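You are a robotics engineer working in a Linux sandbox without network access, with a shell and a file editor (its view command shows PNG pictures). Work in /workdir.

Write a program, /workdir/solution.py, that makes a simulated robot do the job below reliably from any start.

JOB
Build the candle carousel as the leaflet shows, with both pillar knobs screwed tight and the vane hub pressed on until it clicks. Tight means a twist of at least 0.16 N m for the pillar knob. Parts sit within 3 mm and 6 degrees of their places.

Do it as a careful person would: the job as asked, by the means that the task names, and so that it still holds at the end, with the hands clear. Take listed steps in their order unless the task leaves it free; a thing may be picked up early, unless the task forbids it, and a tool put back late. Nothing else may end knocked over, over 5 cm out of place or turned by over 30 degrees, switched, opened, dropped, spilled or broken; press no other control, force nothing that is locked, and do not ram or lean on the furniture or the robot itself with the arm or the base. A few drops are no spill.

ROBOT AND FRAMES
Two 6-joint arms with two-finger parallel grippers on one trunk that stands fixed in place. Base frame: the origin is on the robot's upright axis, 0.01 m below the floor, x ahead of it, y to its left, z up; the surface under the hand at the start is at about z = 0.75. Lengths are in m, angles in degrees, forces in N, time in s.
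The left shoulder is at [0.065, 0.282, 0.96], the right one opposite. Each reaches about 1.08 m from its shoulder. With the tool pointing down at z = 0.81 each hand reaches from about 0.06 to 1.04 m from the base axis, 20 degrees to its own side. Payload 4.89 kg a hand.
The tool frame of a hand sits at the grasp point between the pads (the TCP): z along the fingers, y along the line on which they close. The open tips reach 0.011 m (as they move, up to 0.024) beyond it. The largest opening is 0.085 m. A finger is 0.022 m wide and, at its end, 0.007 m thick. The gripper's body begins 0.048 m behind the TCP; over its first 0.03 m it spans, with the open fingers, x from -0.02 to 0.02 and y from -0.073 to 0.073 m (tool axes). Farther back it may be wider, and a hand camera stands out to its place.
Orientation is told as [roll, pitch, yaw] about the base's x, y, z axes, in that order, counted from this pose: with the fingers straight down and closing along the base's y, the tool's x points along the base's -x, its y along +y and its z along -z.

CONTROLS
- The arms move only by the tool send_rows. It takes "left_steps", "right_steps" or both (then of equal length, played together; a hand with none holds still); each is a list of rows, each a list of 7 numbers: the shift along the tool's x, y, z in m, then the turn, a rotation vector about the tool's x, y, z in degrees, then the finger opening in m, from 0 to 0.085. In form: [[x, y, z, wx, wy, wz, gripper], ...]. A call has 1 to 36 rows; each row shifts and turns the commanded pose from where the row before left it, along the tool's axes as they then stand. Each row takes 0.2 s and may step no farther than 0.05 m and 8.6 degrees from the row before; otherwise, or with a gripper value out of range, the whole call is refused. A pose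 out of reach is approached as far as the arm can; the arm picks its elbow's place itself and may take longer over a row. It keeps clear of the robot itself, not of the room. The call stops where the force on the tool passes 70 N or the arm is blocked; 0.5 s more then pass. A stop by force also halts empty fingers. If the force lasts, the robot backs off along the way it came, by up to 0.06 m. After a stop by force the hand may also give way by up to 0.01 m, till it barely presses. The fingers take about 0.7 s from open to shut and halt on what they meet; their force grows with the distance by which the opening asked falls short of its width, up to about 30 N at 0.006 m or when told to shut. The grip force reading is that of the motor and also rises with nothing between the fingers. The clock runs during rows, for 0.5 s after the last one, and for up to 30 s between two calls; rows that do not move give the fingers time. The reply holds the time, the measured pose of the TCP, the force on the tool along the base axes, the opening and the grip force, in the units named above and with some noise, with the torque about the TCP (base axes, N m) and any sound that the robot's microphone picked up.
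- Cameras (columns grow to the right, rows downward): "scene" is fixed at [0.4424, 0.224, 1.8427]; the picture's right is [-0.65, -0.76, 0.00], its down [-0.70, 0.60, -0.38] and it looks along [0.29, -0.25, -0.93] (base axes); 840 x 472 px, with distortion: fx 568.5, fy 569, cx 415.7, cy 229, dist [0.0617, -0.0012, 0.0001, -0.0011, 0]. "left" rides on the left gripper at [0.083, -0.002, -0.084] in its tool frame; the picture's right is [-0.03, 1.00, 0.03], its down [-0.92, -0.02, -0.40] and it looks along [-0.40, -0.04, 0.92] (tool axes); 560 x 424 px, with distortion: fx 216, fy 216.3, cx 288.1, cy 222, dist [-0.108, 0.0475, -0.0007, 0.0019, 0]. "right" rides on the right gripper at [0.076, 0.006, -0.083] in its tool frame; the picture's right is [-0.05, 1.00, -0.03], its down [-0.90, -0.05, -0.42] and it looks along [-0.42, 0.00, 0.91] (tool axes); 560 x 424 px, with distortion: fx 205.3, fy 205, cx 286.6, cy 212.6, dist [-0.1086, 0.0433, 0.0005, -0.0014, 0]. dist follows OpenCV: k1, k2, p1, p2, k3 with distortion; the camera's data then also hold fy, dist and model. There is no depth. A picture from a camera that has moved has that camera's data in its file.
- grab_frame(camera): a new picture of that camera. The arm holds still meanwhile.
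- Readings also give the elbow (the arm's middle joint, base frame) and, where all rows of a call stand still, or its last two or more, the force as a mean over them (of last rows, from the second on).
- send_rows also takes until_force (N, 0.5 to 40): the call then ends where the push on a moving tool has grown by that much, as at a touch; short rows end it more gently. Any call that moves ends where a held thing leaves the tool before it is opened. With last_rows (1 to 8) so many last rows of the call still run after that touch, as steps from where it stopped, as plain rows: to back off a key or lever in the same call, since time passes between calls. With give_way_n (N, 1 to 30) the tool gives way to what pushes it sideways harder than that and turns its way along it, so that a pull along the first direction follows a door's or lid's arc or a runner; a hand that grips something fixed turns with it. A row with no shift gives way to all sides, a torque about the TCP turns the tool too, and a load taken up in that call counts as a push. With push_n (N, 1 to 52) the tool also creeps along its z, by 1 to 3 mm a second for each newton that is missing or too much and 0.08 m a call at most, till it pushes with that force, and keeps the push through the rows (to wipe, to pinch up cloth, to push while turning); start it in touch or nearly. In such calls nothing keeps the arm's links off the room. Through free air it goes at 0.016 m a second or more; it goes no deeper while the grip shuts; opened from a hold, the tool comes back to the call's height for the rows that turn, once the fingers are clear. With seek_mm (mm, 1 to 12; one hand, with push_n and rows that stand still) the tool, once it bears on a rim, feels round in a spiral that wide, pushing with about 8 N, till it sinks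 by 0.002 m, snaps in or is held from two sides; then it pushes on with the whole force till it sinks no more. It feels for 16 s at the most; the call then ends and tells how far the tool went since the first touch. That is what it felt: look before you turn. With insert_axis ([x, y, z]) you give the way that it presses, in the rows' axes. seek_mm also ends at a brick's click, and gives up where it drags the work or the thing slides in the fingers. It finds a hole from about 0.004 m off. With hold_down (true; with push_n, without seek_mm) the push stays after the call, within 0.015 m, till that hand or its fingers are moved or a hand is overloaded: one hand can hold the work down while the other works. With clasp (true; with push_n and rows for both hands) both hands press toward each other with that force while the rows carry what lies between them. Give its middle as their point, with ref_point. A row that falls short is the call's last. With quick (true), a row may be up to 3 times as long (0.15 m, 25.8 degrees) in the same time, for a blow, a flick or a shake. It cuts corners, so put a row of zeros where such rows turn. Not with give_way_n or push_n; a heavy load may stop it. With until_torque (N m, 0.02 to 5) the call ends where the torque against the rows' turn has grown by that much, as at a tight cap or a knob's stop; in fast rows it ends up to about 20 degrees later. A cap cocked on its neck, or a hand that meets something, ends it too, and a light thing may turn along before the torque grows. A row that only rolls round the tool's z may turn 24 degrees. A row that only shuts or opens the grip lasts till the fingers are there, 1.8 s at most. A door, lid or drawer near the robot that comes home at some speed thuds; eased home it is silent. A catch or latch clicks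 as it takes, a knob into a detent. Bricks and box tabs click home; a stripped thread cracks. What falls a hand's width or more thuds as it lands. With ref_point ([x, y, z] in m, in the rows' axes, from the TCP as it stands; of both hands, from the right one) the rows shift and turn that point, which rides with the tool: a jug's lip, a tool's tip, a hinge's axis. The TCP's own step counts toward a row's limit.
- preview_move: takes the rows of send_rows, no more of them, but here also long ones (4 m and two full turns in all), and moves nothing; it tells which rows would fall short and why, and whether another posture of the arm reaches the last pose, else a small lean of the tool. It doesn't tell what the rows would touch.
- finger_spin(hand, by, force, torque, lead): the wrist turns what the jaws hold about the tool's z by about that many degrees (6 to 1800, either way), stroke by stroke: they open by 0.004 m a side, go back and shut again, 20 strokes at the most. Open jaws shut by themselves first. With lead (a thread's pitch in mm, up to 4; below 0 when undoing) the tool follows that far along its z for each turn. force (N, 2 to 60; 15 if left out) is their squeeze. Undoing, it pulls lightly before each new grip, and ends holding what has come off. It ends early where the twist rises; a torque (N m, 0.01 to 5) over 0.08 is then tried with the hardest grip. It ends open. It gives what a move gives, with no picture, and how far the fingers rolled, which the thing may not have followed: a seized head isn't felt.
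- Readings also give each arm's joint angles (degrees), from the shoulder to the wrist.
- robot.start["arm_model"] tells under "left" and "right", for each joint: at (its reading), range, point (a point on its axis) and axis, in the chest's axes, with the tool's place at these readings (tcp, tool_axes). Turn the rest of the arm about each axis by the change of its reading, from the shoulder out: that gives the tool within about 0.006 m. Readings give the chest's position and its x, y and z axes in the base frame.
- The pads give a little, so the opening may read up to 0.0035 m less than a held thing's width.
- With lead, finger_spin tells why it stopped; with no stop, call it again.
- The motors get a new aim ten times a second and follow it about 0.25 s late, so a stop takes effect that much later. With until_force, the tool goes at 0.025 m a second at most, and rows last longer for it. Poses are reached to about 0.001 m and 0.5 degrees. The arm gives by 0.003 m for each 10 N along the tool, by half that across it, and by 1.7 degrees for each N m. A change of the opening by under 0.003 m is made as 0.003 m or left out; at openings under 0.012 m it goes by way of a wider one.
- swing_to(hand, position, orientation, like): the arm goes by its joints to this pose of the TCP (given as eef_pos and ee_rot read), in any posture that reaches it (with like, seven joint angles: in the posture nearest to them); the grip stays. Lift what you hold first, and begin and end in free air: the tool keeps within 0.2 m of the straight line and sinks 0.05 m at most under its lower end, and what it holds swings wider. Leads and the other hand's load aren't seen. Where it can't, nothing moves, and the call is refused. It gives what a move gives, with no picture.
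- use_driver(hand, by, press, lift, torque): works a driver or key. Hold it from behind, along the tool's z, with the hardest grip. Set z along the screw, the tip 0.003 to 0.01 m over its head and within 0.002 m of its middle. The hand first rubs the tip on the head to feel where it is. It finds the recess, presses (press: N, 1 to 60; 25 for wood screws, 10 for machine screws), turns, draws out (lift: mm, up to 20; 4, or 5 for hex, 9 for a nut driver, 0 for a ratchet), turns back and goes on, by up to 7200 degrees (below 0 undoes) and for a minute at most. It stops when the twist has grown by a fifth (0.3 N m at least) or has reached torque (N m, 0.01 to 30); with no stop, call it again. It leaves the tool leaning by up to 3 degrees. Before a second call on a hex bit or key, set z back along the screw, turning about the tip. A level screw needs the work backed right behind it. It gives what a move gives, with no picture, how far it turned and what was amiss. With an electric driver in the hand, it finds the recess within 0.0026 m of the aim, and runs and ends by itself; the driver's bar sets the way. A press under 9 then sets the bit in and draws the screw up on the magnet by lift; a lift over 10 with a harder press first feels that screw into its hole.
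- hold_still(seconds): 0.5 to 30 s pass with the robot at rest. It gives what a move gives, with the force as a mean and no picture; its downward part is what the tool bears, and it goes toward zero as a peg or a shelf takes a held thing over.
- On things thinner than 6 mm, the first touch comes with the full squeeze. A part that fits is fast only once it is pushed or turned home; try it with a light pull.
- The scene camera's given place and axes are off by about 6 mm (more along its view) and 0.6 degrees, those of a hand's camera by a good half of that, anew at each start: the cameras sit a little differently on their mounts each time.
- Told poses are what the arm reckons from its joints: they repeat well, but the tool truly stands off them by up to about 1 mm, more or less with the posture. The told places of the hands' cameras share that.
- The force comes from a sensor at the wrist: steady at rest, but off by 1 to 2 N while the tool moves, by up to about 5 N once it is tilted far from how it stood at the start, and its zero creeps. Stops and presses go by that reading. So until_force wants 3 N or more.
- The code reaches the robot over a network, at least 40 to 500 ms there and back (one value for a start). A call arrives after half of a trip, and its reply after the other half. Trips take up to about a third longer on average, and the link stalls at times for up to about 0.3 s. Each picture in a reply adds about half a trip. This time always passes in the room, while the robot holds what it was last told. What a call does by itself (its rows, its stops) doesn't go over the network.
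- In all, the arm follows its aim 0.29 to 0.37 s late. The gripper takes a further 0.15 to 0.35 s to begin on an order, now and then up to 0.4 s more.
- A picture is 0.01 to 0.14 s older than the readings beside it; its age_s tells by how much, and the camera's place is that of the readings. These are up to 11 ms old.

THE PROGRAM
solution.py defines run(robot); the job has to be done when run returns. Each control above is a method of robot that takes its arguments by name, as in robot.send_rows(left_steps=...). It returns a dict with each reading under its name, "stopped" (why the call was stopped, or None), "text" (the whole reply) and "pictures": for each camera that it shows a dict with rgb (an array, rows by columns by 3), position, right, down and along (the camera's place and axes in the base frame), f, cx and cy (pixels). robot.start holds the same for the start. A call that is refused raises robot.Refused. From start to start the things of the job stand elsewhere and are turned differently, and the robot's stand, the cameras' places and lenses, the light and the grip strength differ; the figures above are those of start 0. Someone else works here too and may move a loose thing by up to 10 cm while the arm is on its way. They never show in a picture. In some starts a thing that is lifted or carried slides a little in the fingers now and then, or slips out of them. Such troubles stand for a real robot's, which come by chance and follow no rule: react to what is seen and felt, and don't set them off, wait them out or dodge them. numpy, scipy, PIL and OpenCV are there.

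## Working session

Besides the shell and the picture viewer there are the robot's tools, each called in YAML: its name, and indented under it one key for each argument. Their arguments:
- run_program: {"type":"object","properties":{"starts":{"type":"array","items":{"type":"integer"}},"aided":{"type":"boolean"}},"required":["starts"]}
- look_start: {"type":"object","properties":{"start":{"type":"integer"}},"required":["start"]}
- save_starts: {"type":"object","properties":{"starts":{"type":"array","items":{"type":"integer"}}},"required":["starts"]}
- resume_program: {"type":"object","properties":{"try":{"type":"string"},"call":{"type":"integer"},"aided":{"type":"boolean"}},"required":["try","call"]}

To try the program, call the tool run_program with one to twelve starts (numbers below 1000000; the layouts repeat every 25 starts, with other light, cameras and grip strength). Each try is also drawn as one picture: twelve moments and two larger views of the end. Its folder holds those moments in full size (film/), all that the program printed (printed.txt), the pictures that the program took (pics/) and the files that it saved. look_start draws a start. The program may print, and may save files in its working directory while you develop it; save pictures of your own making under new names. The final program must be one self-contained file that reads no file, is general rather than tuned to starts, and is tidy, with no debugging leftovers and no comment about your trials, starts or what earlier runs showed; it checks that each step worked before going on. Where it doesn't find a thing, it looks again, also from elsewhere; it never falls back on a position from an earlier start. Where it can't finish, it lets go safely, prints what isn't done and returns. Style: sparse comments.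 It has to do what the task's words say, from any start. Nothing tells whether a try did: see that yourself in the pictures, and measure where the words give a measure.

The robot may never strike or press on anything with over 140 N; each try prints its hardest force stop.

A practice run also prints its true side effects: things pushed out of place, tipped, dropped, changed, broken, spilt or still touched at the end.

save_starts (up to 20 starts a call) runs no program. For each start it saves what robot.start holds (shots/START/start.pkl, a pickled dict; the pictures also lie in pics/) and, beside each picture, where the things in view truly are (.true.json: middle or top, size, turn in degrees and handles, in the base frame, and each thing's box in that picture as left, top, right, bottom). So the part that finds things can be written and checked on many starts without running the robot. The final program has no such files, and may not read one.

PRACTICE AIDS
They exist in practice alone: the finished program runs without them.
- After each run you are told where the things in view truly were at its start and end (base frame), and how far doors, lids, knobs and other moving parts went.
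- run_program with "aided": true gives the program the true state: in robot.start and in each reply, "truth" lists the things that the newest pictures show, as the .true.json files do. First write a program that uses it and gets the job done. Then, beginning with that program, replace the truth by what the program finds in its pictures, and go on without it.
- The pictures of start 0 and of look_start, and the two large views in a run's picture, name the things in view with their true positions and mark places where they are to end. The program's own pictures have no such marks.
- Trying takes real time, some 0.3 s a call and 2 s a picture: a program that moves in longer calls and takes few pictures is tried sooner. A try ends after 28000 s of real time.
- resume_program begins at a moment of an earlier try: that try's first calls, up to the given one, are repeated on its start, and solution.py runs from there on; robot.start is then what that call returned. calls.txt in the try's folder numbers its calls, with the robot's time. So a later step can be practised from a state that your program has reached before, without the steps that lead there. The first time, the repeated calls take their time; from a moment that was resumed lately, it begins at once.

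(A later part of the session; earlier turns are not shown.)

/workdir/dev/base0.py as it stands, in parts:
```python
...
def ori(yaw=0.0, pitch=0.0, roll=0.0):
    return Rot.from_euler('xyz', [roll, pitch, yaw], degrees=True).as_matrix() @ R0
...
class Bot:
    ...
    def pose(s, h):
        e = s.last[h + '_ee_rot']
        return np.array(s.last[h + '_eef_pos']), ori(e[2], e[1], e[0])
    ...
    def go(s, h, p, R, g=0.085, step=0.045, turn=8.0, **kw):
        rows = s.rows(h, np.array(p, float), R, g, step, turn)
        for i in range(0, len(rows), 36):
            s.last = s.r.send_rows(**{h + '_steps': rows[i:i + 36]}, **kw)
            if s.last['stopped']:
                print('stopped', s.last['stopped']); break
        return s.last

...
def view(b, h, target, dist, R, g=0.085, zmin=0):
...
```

run_program:
  starts: [0]
  aided: true

```text
start 0: the program ran to its end; ended at 30 s after 26 calls; force stops 0; side effects: none; picture: runs/005_start0/film.png
truly, at the start (base frame, m): carousel base middle [0.814, 0.0, 0.828], turned -112.0 degrees; turntable middle [0.871, -0.291, 0.841], turned -156.0 degrees; snowman middle [0.79, -0.451, 0.78], turned 172.0 degrees; fir tree middle [0.803, -0.23, 0.78], turned -24.0 degrees; fir tree middle [0.745, -0.362, 0.78], turned -88.0 degrees; pillar middle [0.913, -0.175, 0.818], turned 172.0 degrees; pillar middle [0.904, -0.233, 0.818], turned -43.0 degrees; crossbar middle [0.686, 0.061, 0.756], turned -101.0 degrees; vane middle [0.753, 0.45, 0.756], turned -86.0 degrees; vane middle [0.651, 0.302, 0.761], turned -105.0 degrees; vane middle [0.762, 0.176, 0.756], turned -90.0 degrees; vane middle [0.893, 0.326, 0.772], turned 0.0 degrees; vane middle [0.972, 0.23, 0.756], turned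 -41.0 degrees; vane middle [0.93, 0.143, 0.756], turned -3.0 degrees; cream tealight middle [0.7, -0.485, 0.758], turned -44.0 degrees; cream tealight middle [1.027, -0.339, 0.758], turned -135.0 degrees
truly, at the end (base frame, m): carousel base middle [0.814, 0.0, 0.828], turned -112.0 degrees; turntable middle [0.871, -0.291, 0.841], turned -156.0 degrees; snowman middle [0.79, -0.451, 0.78], turned 172.0 degrees; fir tree middle [0.803, -0.23, 0.78], turned -24.0 degrees; fir tree middle [0.745, -0.362, 0.78], turned -88.0 degrees; pillar middle [0.913, -0.175, 0.818], turned 172.0 degrees; pillar middle [0.904, -0.233, 0.818], turned -43.0 degrees; crossbar middle [0.686, 0.061, 0.756], turned -101.0 degrees; vane middle [0.753, 0.45, 0.756], turned -86.0 degrees; vane middle [0.651, 0.302, 0.761], turned -105.0 degrees; vane middle [0.762, 0.176, 0.756], turned -90.0 degrees; vane middle [0.893, 0.326, 0.772], turned 0.0 degrees; vane middle [0.972, 0.23, 0.756], turned -41.0 degrees; vane middle [0.93, 0.143, 0.756], turned -3.0 degrees; cream tealight middle [0.7, -0.485, 0.758], turned -44.0 degrees; cream tealight middle [1.027, -0.339, 0.758], turned -135.0 degrees
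58] [ 10.8  67.6   0.   16.5 112.   88.   -3.7] [10.8, 68.4, 0.0, 14.6, 110.7, 87.8, -4.0]
0.265 [ 1.0005 -0.1946  0.9924] [0.9999, -0.1952, 0.9927] [  4.2  58.6   0.   34.5 120.7  85.   -9.5] [4.3, 58.7, 0.0, 34.1, 120.2, 85.1, -9.4]
0.265 [ 0.9967 -0.2991  0.9924] [0.9968, -0.2988, 0.9924] [ -3.   53.8   0.   43.5 124.1  81.7 -16. ] [-3.0, 53.8, 0.0, 43.7, 124.4, 81.5, -15.7]
0.31 [ 0.9513 -0.2594  0.9704] [0.9508, -0.2598, 0.9702] [  1.1  54.2   0.   40.2 109.2  87.7  -8.6] [1.1, 54.0, 0.0, 40.6, 109.6, 87.9, -8.6]
0.31 [ 0.9558 -0.134   0.9704] [0.9554, -0.1329, 0.9696] [  9.5  63.5   0.   22.2 100.8  89.9  -0.5] [9.6, 63.6, 0.0, 22.2, 100.8, 90.2, -0.5]
0.465 [ 0.8627 -0.0054  1.0889] [0.8631, -0.0067, 1.0899] [19.4 58.2  0.  15.1 88.1 92.4  9.1] [19.3, 58.2, 0.0, 14.8, 87.8, 92.3, 9.1]
t: 27.7
left_eef_pos: [0.5997, 0.4497, 1.1001]
left_ee_rot: [0.0, 0.0, 0.0]
left_wrist_force: [0.0, -0.1, 0.6]
left_ft_torque: [0.02, 0.02, -0.02]
left_opening: 0.0852
left_grasp_force: 0.0
left_joint angles: [-17.5, 4.6, 0.0, 91.5, 96.1, 90.0, -17.5]
left_elbow: [0.0949, 0.4229, 1.384]
right_eef_pos: [0.7012, -0.3006, 1.1007]
right_ee_rot: [20.2, 10.1, 30.1]
right_wrist_force: [0.8, 0.0, -0.6]
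right_ft_torque: [0.0, 0.13, 0.04]
right_opening: 0.0852
right_grasp_force: 0.0
right_joint angles: [-5.4, 31.8, 0.0, 52.8, 64.7, 79.3, -35.5]
right_elbow: [0.2829, -0.434, 1.321]
right joints allow a turn about the tool's z of: [210.0, -140.0]
chest position: [0.0, -0.0001, 0.96]
chest axes: [[1.0, -0.0002, 0.0], [0.0002, 1.0, 0.0001], [0.0, -0.0001, 1.0]] [ -5.37478652  31.78350872   0.          52.79146065  64.67735438
  79.29878502 -35.55354042]
t: 29.7
left_eef_pos: [0.701, 0.3, 1.0995]
left_ee_rot: [20.1, 9.9, 30.0]
left_wrist_force: [-0.7, 0.4, 1.5]
left_ft_torque: [-0.12, -0.13, -0.04]
left_opening: 0.0852
left_grasp_force: 0.2
left_joint angles: [3.0, 34.5, 0.0, 48.8, 64.0, 101.5, 33.3]
left_elbow: [0.3, 0.3999, 1.3101]
right_eef_pos: [0.701, -0.3002, 1.1]
right_ee_rot: [20.2, 10.2, 30.0]
right_wrist_force: [0.0, -0.3, -1.1]
right_ft_torque: [0.06, 0.02, 0.0]
right_opening: 0.0852
right_grasp_force: 0.0
right_joint angles: [-5.3, 31.8, 0.0, 52.9, 64.8, 79.3, -35.4]
right_elbow: [0.2829, -0.434, 1.321]
left joints allow a turn about the tool's z of: [200.0, -140.0]
chest position: [0.0001, -0.0, 0.96]
chest axes: [[1.0, -0.0003, -0.0001], [0.0003, 1.0, 0.0], [0.0001, 0.0, 1.0]] [  3.05980231  34.53252018   0.          48.69845116  63.99609464
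 101.53370434  33.26184181]
```

```bash
cd /workdir; head -12 runs/005_start0/printed.txt | cut -c1-60; ls runs/005_start0/pics/*.png; python3 -c "
from PIL import Image
import glob
fs=sorted(glob.glob('runs/005_start0/pics/*_right.png'))[1:]
W=Image.new('RGB',(560*3,424*4))
for i,f in enumerate(fs): W.paste(Image.open(f).rotate(180),((i%3)*560,(i//3)*424))
W.save('tmp/a.png')"
```

```text
0.16 [ 1.1046 -0.2839  0.9968] [1.105, -0.2834, 0.9995] [ -3
0.175 [ 1.0943 -0.1832  1.0006] [1.0949, -0.1833, 0.9985] [ 
0.21 [ 1.0653 -0.0917  1.0096] [1.0653, -0.0923, 1.0093] [  
0.255 [1.0271 0.0014 1.0211] [1.0275, 0.0019, 1.0216] [ 16.5
0.34 [ 0.9499 -0.0055  1.0374] [0.9487, -0.006, 1.0368] [ 17
0.27 [ 1.0002 -0.0953  0.9954] [1.0011, -0.0949, 0.9958] [ 1
0.265 [ 1.0005 -0.1946  0.9924] [0.9999, -0.1952, 0.9927] [ 
0.265 [ 0.9967 -0.2991  0.9924] [0.9968, -0.2988, 0.9924] [ 
0.31 [ 0.9513 -0.2594  0.9704] [0.9508, -0.2598, 0.9702] [  
0.31 [ 0.9558 -0.134   0.9704] [0.9554, -0.1329, 0.9696] [  
0.465 [ 0.8627 -0.0054  1.0889] [0.8631, -0.0067, 1.0899] [1
t: 27.7
runs/005_start0/pics/000_left.png
runs/005_start0/pics/000_right.png
runs/005_start0/pics/000_scene.png
runs/005_start0/pics/005_right.png
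runs/005_start0/pics/007_right.png
runs/005_start0/pics/009_right.png
runs/005_start0/pics/012_right.png
runs/005_start0/pics/014_right.png
runs/005_start0/pics/016_right.png
runs/005_start0/pics/019_right.png
runs/005_start0/pics/021_right.png
runs/005_start0/pics/023_right.png
runs/005_start0/pics/026_right.png
runs/005_start0/pics/028_right.png
```

View /workdir/tmp/a.png

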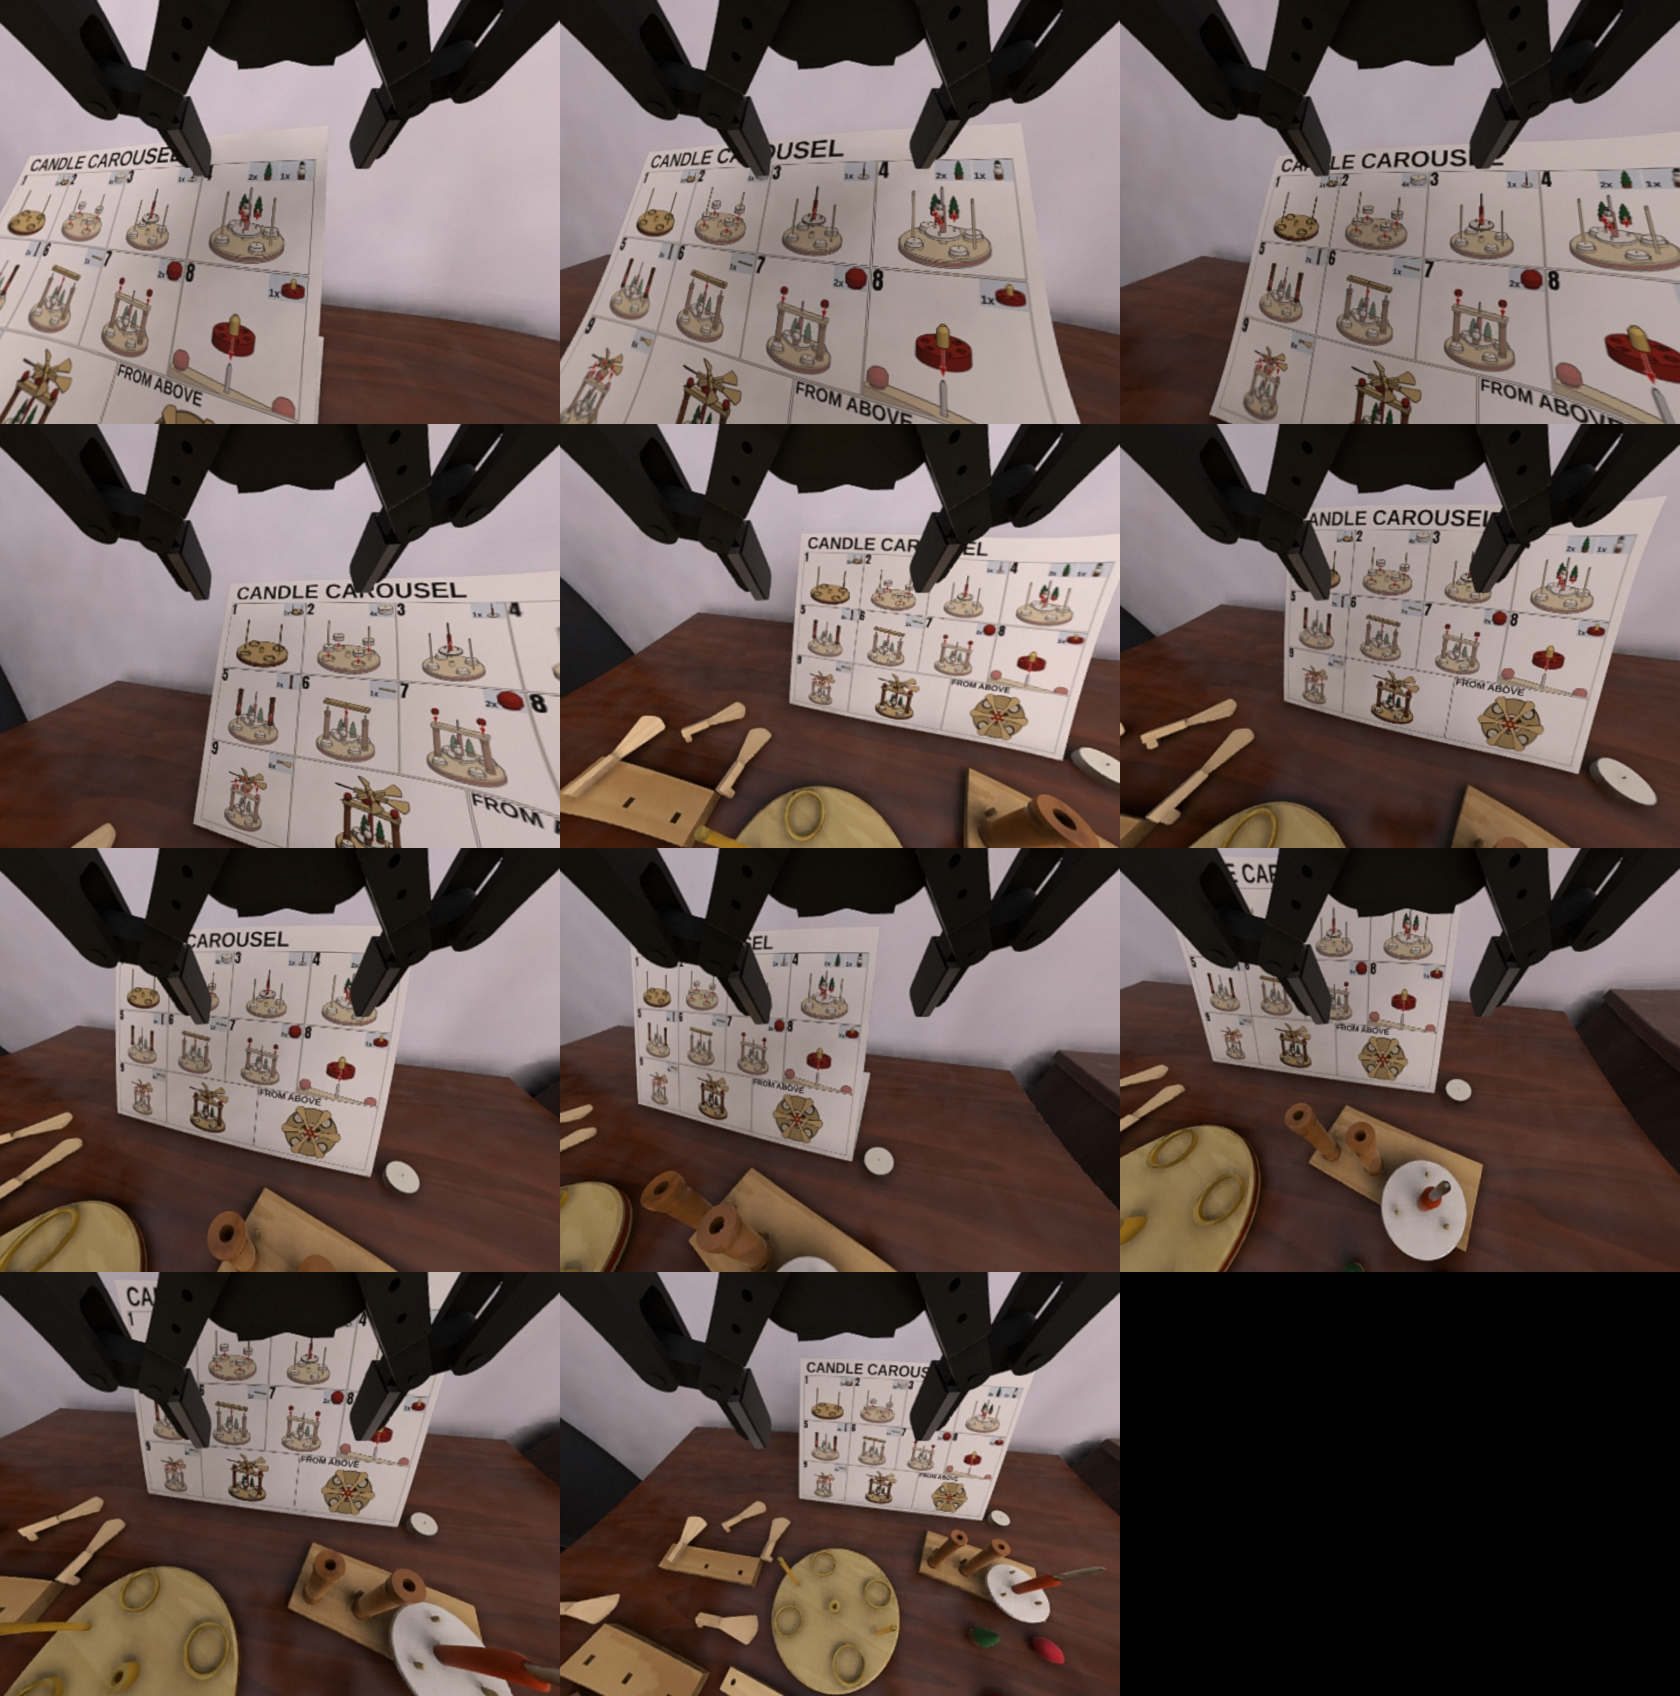

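```bash
cd /workdir; python3 -c "
from PIL import Image
o=lambda n:Image.open(f'runs/005_start0/pics/{n}_right.png').rotate(180)
W=Image.new('RGB',(1800,1500))
W.paste(o('007').crop((20,150,480,424)).resize((1800,1072),Image.LANCZOS),(0,0))
W.paste(o('016').crop((160,220,460,330)).resize((1167,428),Image.LANCZOS),(0,1072))
W.paste(o('012').crop((210,320,430,424)).resize((633,300),Image.LANCZOS),(1167,1072))
W.save('tmp/a.png')"
cat dev/base0.py > solution.py; cat >> solution.py <<'E'
def run(robot):
    b = Bot(robot)
    def V(h,t,d,R,z,g=0.085):
        p,_=b.pose(h)
        view(b,h,t,d,R,g=g,zmin=z)
    b.go('left', [0.62, 0.45, 1.0], ori())
    # vane lying
    for yaw in (0,-60,-120,60,120):
        b.go('left', [0.75, 0.45, 0.9], ori(yaw))
        V('left',[0.753,0.45,0.756],0.14,ori(yaw),0.79)
    b.go('left', [0.75, 0.4, 0.9], ori(0))
    for yaw in (0,-90,-150,90):
        b.go('left', [0.88, 0.326, 0.9], ori(yaw))
        V('left',[0.88,0.326,0.772],0.14,ori(yaw),0.81)
    b.go('left', [0.75, 0.4, 0.9], ori(0))
    for yaw in (0,-90,90):
        b.go('left', [0.651, 0.302, 0.9], ori(yaw))
        V('left',[0.651,0.302,0.76],0.14,ori(yaw),0.80)
    b.go('left', [0.62, 0.45, 1.0], ori())
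    b.go('right', [0.68, -0.26, 1.0], ori())
    for t,z in (([0.70,-0.25,0.76],.83),([0.62,-0.365,0.76],.80),([0.745,-0.362,0.78],.84),([0.79,-0.451,0.78],.84),([0.70,-0.485,0.758],.8)):
        V('right',t,0.13,ori(0),z)
        V('right',t,0.13,ori(0,-35),z+.01)
        b.go('right', b.pose('right')[0]+[0,0,.06], ori())
    b.go('right', [0.75, -0.3, 1.0], ori())
    V('right',[0.871,-0.291,0.85],0.14,ori(0,-20),.95)
    V('right',[0.871,-0.291,0.85],0.18,ori(0,-55),.92)
    V('right',[0.9,-0.2,0.83],0.18,ori(0,-55),.92)
    b.go('right', [0.75, -0.2, 1.0], ori())
    V('right',[0.814,0,0.78],0.2,ori(0,0),.95)
    b.go('right', [0.7, 0, 1.0], ori())
    V('right',[0.814,0,0.83],0.22,ori(0,-55),.92)
    b.go('right', [0.66, 0, 1.0], ori())
    V('right',[0.686,0.061,0.76],0.15,ori(0,0),.80)
    b.go('right', [0.66, 0, 1.0], ori())
E
```

```text
(no output)
```

View /workdir/tmp/a.png

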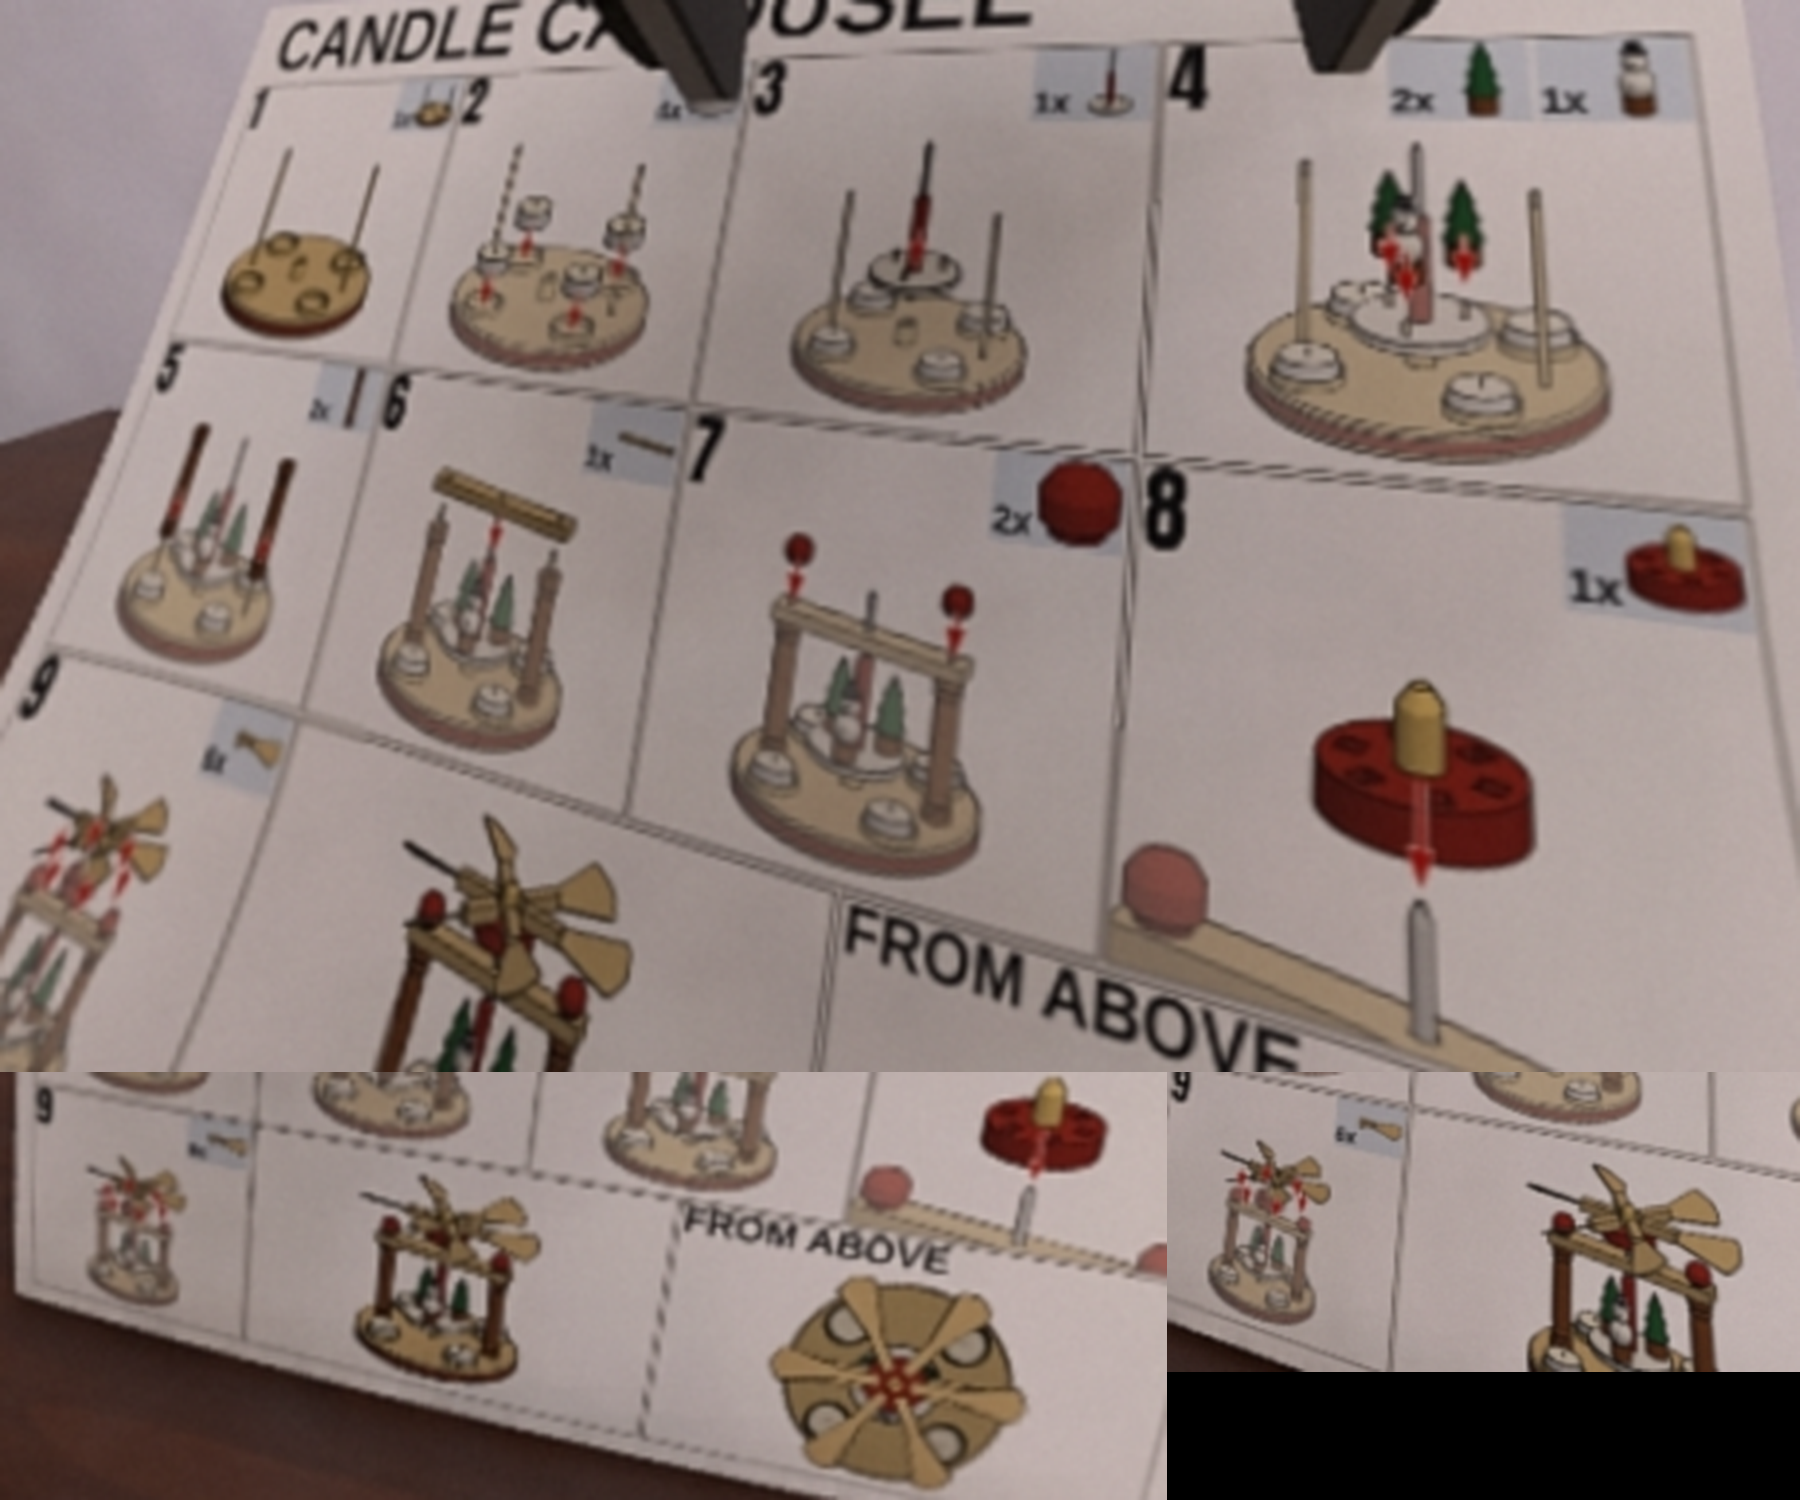

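run_program:
  starts: [0]
  aided: true

```text
start 0: the program ran to its end; ended at 127 s after 83 calls; force stops 0; side effects: none; picture: runs/006_start0/film.png
truly, at the start (base frame, m): carousel base middle [0.814, 0.0, 0.828], turned -112.0 degrees; turntable middle [0.871, -0.291, 0.841], turned -156.0 degrees; snowman middle [0.79, -0.451, 0.78], turned 172.0 degrees; fir tree middle [0.803, -0.23, 0.78], turned -24.0 degrees; fir tree middle [0.745, -0.362, 0.78], turned -88.0 degrees; pillar middle [0.913, -0.175, 0.818], turned 172.0 degrees; pillar middle [0.904, -0.233, 0.818], turned -43.0 degrees; crossbar middle [0.686, 0.061, 0.756], turned -101.0 degrees; vane middle [0.753, 0.45, 0.756], turned -86.0 degrees; vane middle [0.651, 0.302, 0.761], turned -105.0 degrees; vane middle [0.762, 0.176, 0.756], turned -90.0 degrees; vane middle [0.893, 0.326, 0.772], turned 0.0 degrees; vane middle [0.972, 0.23, 0.756], turned -41.0 degrees; vane middle [0.93, 0.143, 0.756], turned -3.0 degrees; cream tealight middle [0.7, -0.485, 0.758], turned -44.0 degrees; cream tealight middle [1.027, -0.339, 0.758], turned -135.0 degrees
truly, at the end (base frame, m): carousel base middle [0.814, 0.0, 0.828], turned -112.0 degrees; turntable middle [0.871, -0.291, 0.841], turned -156.0 degrees; snowman middle [0.79, -0.451, 0.78], turned 172.0 degrees; fir tree middle [0.803, -0.23, 0.78], turned -24.0 degrees; fir tree middle [0.745, -0.362, 0.78], turned -88.0 degrees; pillar middle [0.913, -0.175, 0.818], turned 172.0 degrees; pillar middle [0.904, -0.233, 0.818], turned -43.0 degrees; crossbar middle [0.686, 0.061, 0.756], turned -101.0 degrees; vane middle [0.753, 0.45, 0.756], turned -86.0 degrees; vane middle [0.651, 0.302, 0.761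], turned -105.0 degrees; vane middle [0.762, 0.176, 0.756], turned -90.0 degrees; vane middle [0.893, 0.326, 0.772], turned 0.0 degrees; vane middle [0.972, 0.23, 0.756], turned -41.0 degrees; vane middle [0.93, 0.143, 0.756], turned -3.0 degrees; cream tealight middle [0.7, -0.485, 0.758], turned -44.0 degrees; cream tealight middle [1.027, -0.339, 0.758], turned -135.0 degrees
0.  -89. ] [1.0, 31.8, 0.0, 102.9, 134.4, 89.8, -89.2]
0.14 [0.643  0.329  0.8036] [0.6545, 0.2845, 0.8499] [ -4.3  29.1   0.  107.8 136.8  90.   85.7] [0.2, 26.8, 0.0, 102.3, 128.8, 90.0, -175.3]
0.17 [ 0.7042 -0.2567  0.831 ] [0.7035, -0.257, 0.8311] [  2.6  34.3   0.   93.1 127.4  90.    2.6] [2.6, 34.2, 0.0, 93.2, 127.3, 90.0, 2.5]
0.21 [ 0.628  -0.2568  0.8405] [0.6282, -0.257, 0.8409] [  3.9  27.2   0.  128.2 190.4  92.2   3.2] [3.9, 27.3, 0.0, 128.3, 190.7, 92.3, 3.0]
0.14 [ 0.6369 -0.3716  0.8038] [0.6365, -0.3721, 0.8043] [ -8.6  27.9   0.  109.7 137.6  90.   -8.6] [-8.7, 27.8, 0.0, 109.8, 137.6, 89.9, -8.7]
0.15 [ 0.6001 -0.3716  0.8106] [0.5998, -0.3717, 0.8101] [-12.5  28.7   0.  137.3 200.4  82.9 -10.3] [-12.5, 28.7, 0.0, 137.3, 200.3, 82.9, -10.2]
0.16 [ 0.7534 -0.3686  0.8419] [0.7532, -0.3693, 0.8429] [ -6.9  36.9   0.   86.5 123.4  90.   -6.9] [-7.0, 36.7, 0.0, 86.7, 123.5, 89.9, -7.1]
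0.19 [ 0.6904 -0.3687  0.8505] [0.6911, -0.3681, 0.849] [ -9.8  28.4   0.  122.4 185.4  84.4  -8. ] [-9.6, 28.6, 0.0, 122.2, 185.3, 84.6, -7.7]
0.16 [ 0.7984 -0.4576  0.8419] [0.7988, -0.4571, 0.842] [-13.4  42.1   0.   77.1 119.2  90.  -13.4] [-13.4, 42.2, 0.0, 76.9, 118.9, 89.7, -13.3]
0.19 [ 0.7354 -0.4577  0.8505] [0.7349, -0.4579, 0.8501] [-18.4  31.7   0.  115.2 180.4  79.5 -15.3] [-18.5, 31.8, 0.0, 115.4, 181.0, 79.3, -15.4]
0.14 [ 0.7169 -0.4916  0.8018] [0.7167, -0.4914, 0.802] [-17.9  36.4   0.   94.8 131.2  90.  -17.9] [-17.9, 36.4, 0.0, 94.9, 131.4, 90.0, -17.6]
0.155 [ 0.6757 -0.4916  0.8111] [0.6758, -0.4915, 0.8116] [-24.7  32.6   0.  124.9 190.   76.1 -20.6] [-24.4, 32.5, 0.0, 124.8, 189.6, 76.7, -20.7]
0.22 [ 0.8152 -0.2978  0.9534] [0.8156, -0.2971, 0.9536] [ -1.   32.    0.   84.4 136.3  89.7  -0.9] [-1.0, 32.0, 0.0, 84.4, 136.4, 89.4, -1.0]
0.325 [ 0.6625 -0.2981  0.9207] [0.6617, -0.2974, 0.9202] [ -1.7  26.8   0.  130.5 212.3  88.6  -1. ] [-1.7, 26.8, 0.0, 130.6, 212.3, 88.5, -1.0]
0.44 [ 0.5783 -0.2074  0.9204] [0.5795, -0.2076, 0.9204] [ 13.2  24.    0.  136.8 215.1 100.8   7.7] [13.5, 24.3, 0.0, 136.6, 215.4, 101.6, 7.9]
0.28 [ 0.7715 -0.007   0.9506] [0.7711, -0.0064, 0.9506] [20.8 49.3  0.  47.2 96.5 90.  20.8] [20.9, 49.3, 0.0, 47.2, 96.6, 90.2, 20.7]
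0.44 [ 0.4923 -0.0074  0.9204] [0.492, -0.0069, 0.922] [ 44.   28.3   0.  123.8 197.9 124.7  29. ] [44.1, 28.0, 0.0, 123.6, 197.0, 124.8, 29.4]
0.15 [0.6987 0.0544 0.8129] [0.6989, 0.0539, 0.8119] [ 26.9  51.3   0.   64.6 115.9  90.   26.9] [26.9, 51.3, 0.0, 64.7, 115.9, 90.0, 26.6]
```

```bash
cd /workdir; head -13 runs/006_start0/printed.txt; cat > dev/sheet.py <<'E'
import sys,glob
from PIL import Image,ImageDraw
def sheet(fs,out,crop=None,scale=1,cols=3):
    ims=[]
    for f in fs:
        im=Image.open(f).convert('RGB')
        if crop: im=im.crop(crop)
        im=im.resize((int(im.width*scale),int(im.height*scale)),Image.BICUBIC); ImageDraw.Draw(im).text((3,3),f.split('/')[-1],fill=(0,255,255)); ims.append(im)
    w,h=max(i.width for i in ims),max(i.height for i in ims)
    W=Image.new('RGB',(w*cols,h*-(-len(ims)//cols)))
    for i,im in enumerate(ims): W.paste(im,((i%cols)*w,(i//cols)*h))
    W.save(out)
E
cd dev; python3 -c "
from sheet import *
sheet(sorted(glob.glob('../runs/006_start0/pics/*_left.png'))[1:],'../tmp/a.png',(140,90,440,330),1.5,4)
sheet(sorted(glob.glob('../runs/006_start0/pics/*_right.png'))[1:],'../tmp/b.png',(140,90,440,330),1.5,4)"
```

```text
0.14 [0.78   0.458  0.7996] [0.7809, 0.4584, 0.7997] [-13.7  43.1   0.   82.7 125.7  90.  -13.7] [-13.7, 43.1, 0.0, 82.6, 125.9, 90.2, -13.7]
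0.14 [0.7734 0.4306 0.7996] [0.7735, 0.4301, 0.7998] [-11.7  42.2   0.   84.3 126.5  90.  -71.7] [-11.6, 42.2, 0.0, 84.3, 126.5, 90.1, -71.6]
0.14 [0.7464 0.4226 0.7996] [0.747, 0.4227, 0.7998] [ -11.5   39.3    0.    89.8  129.1   90.  -131.5] [-11.4, 39.4, 0.0, 89.7, 129.1, 90.2, -131.3]
0.14 [0.7596 0.4774 0.7996] [0.7595, 0.4772, 0.8002] [-15.7  41.    0.   86.7 127.6  90.   44.3] [-15.8, 40.9, 0.0, 86.6, 127.5, 89.8, 44.0]
0.14 [0.7326 0.4694 0.7996] [0.7326, 0.4691, 0.7996] [-15.7  38.    0.   92.2 130.2  90.  104.3] [-15.7, 38.1, 0.0, 92.1, 129.9, 89.8, 104.3]
0.14 [0.907  0.334  0.8156] [0.9068, 0.3352, 0.8163] [ -3.3  59.6   0.   47.8 107.4  90.   -3.3] [-3.3, 59.5, 0.0, 48.0, 107.6, 90.0, -3.3]
0.14 [0.888  0.299  0.8156] [0.888, 0.2992, 0.8167] [ -0.9  57.2   0.   52.6 109.8  90.  -90.9] [-0.9, 57.3, 0.0, 52.1, 109.1, 90.1, -90.5]
0.14 [0.8606 0.3056 0.8156] [0.8613, 0.3052, 0.8155] [  -1.4   52.9    0.    60.9  113.9   90.  -151.4] [-1.3, 53.0, 0.0, 60.9, 114.0, 90.1, -151.4]
0.14 [0.872  0.353  0.8156] [0.8647, 0.3078, 0.8329] [ -4.7  53.8   0.   59.2 113.   90.   85.3] [-1.6, 52.3, 0.0, 59.4, 111.9, 90.0, -175.3]
0.14 [0.678  0.31   0.8036] [0.6776, 0.3102, 0.804] [ -2.2  32.8   0.  101.  133.8  90.   -2.2] [-2.3, 32.9, 0.0, 100.7, 133.2, 89.8, -2.4]
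0.14 [0.659  0.275  0.8036] [0.6591, 0.2745, 0.8038] [  1.   31.7   0.  103.1 134.8  90.  -89. ] [1.0, 31.8, 0.0, 102.9, 134.4, 89.8, -89.2]
0.14 [0.643  0.329  0.8036] [0.6545, 0.2845, 0.8499] [ -4.3  29.1   0.  107.8 136.8  90.   85.7] [0.2, 26.8, 0.0, 102.3, 128.8, 90.0, -175.3]
0.17 [ 0.7042 -0.2567  0.831 ] [0.7035, -0.257, 0.8311] [  2.6  34.3   0.   93.1 127.4  90.    2.6] [2.6, 34.2, 0.0, 93.2, 127.3, 90.0, 2.5]
```

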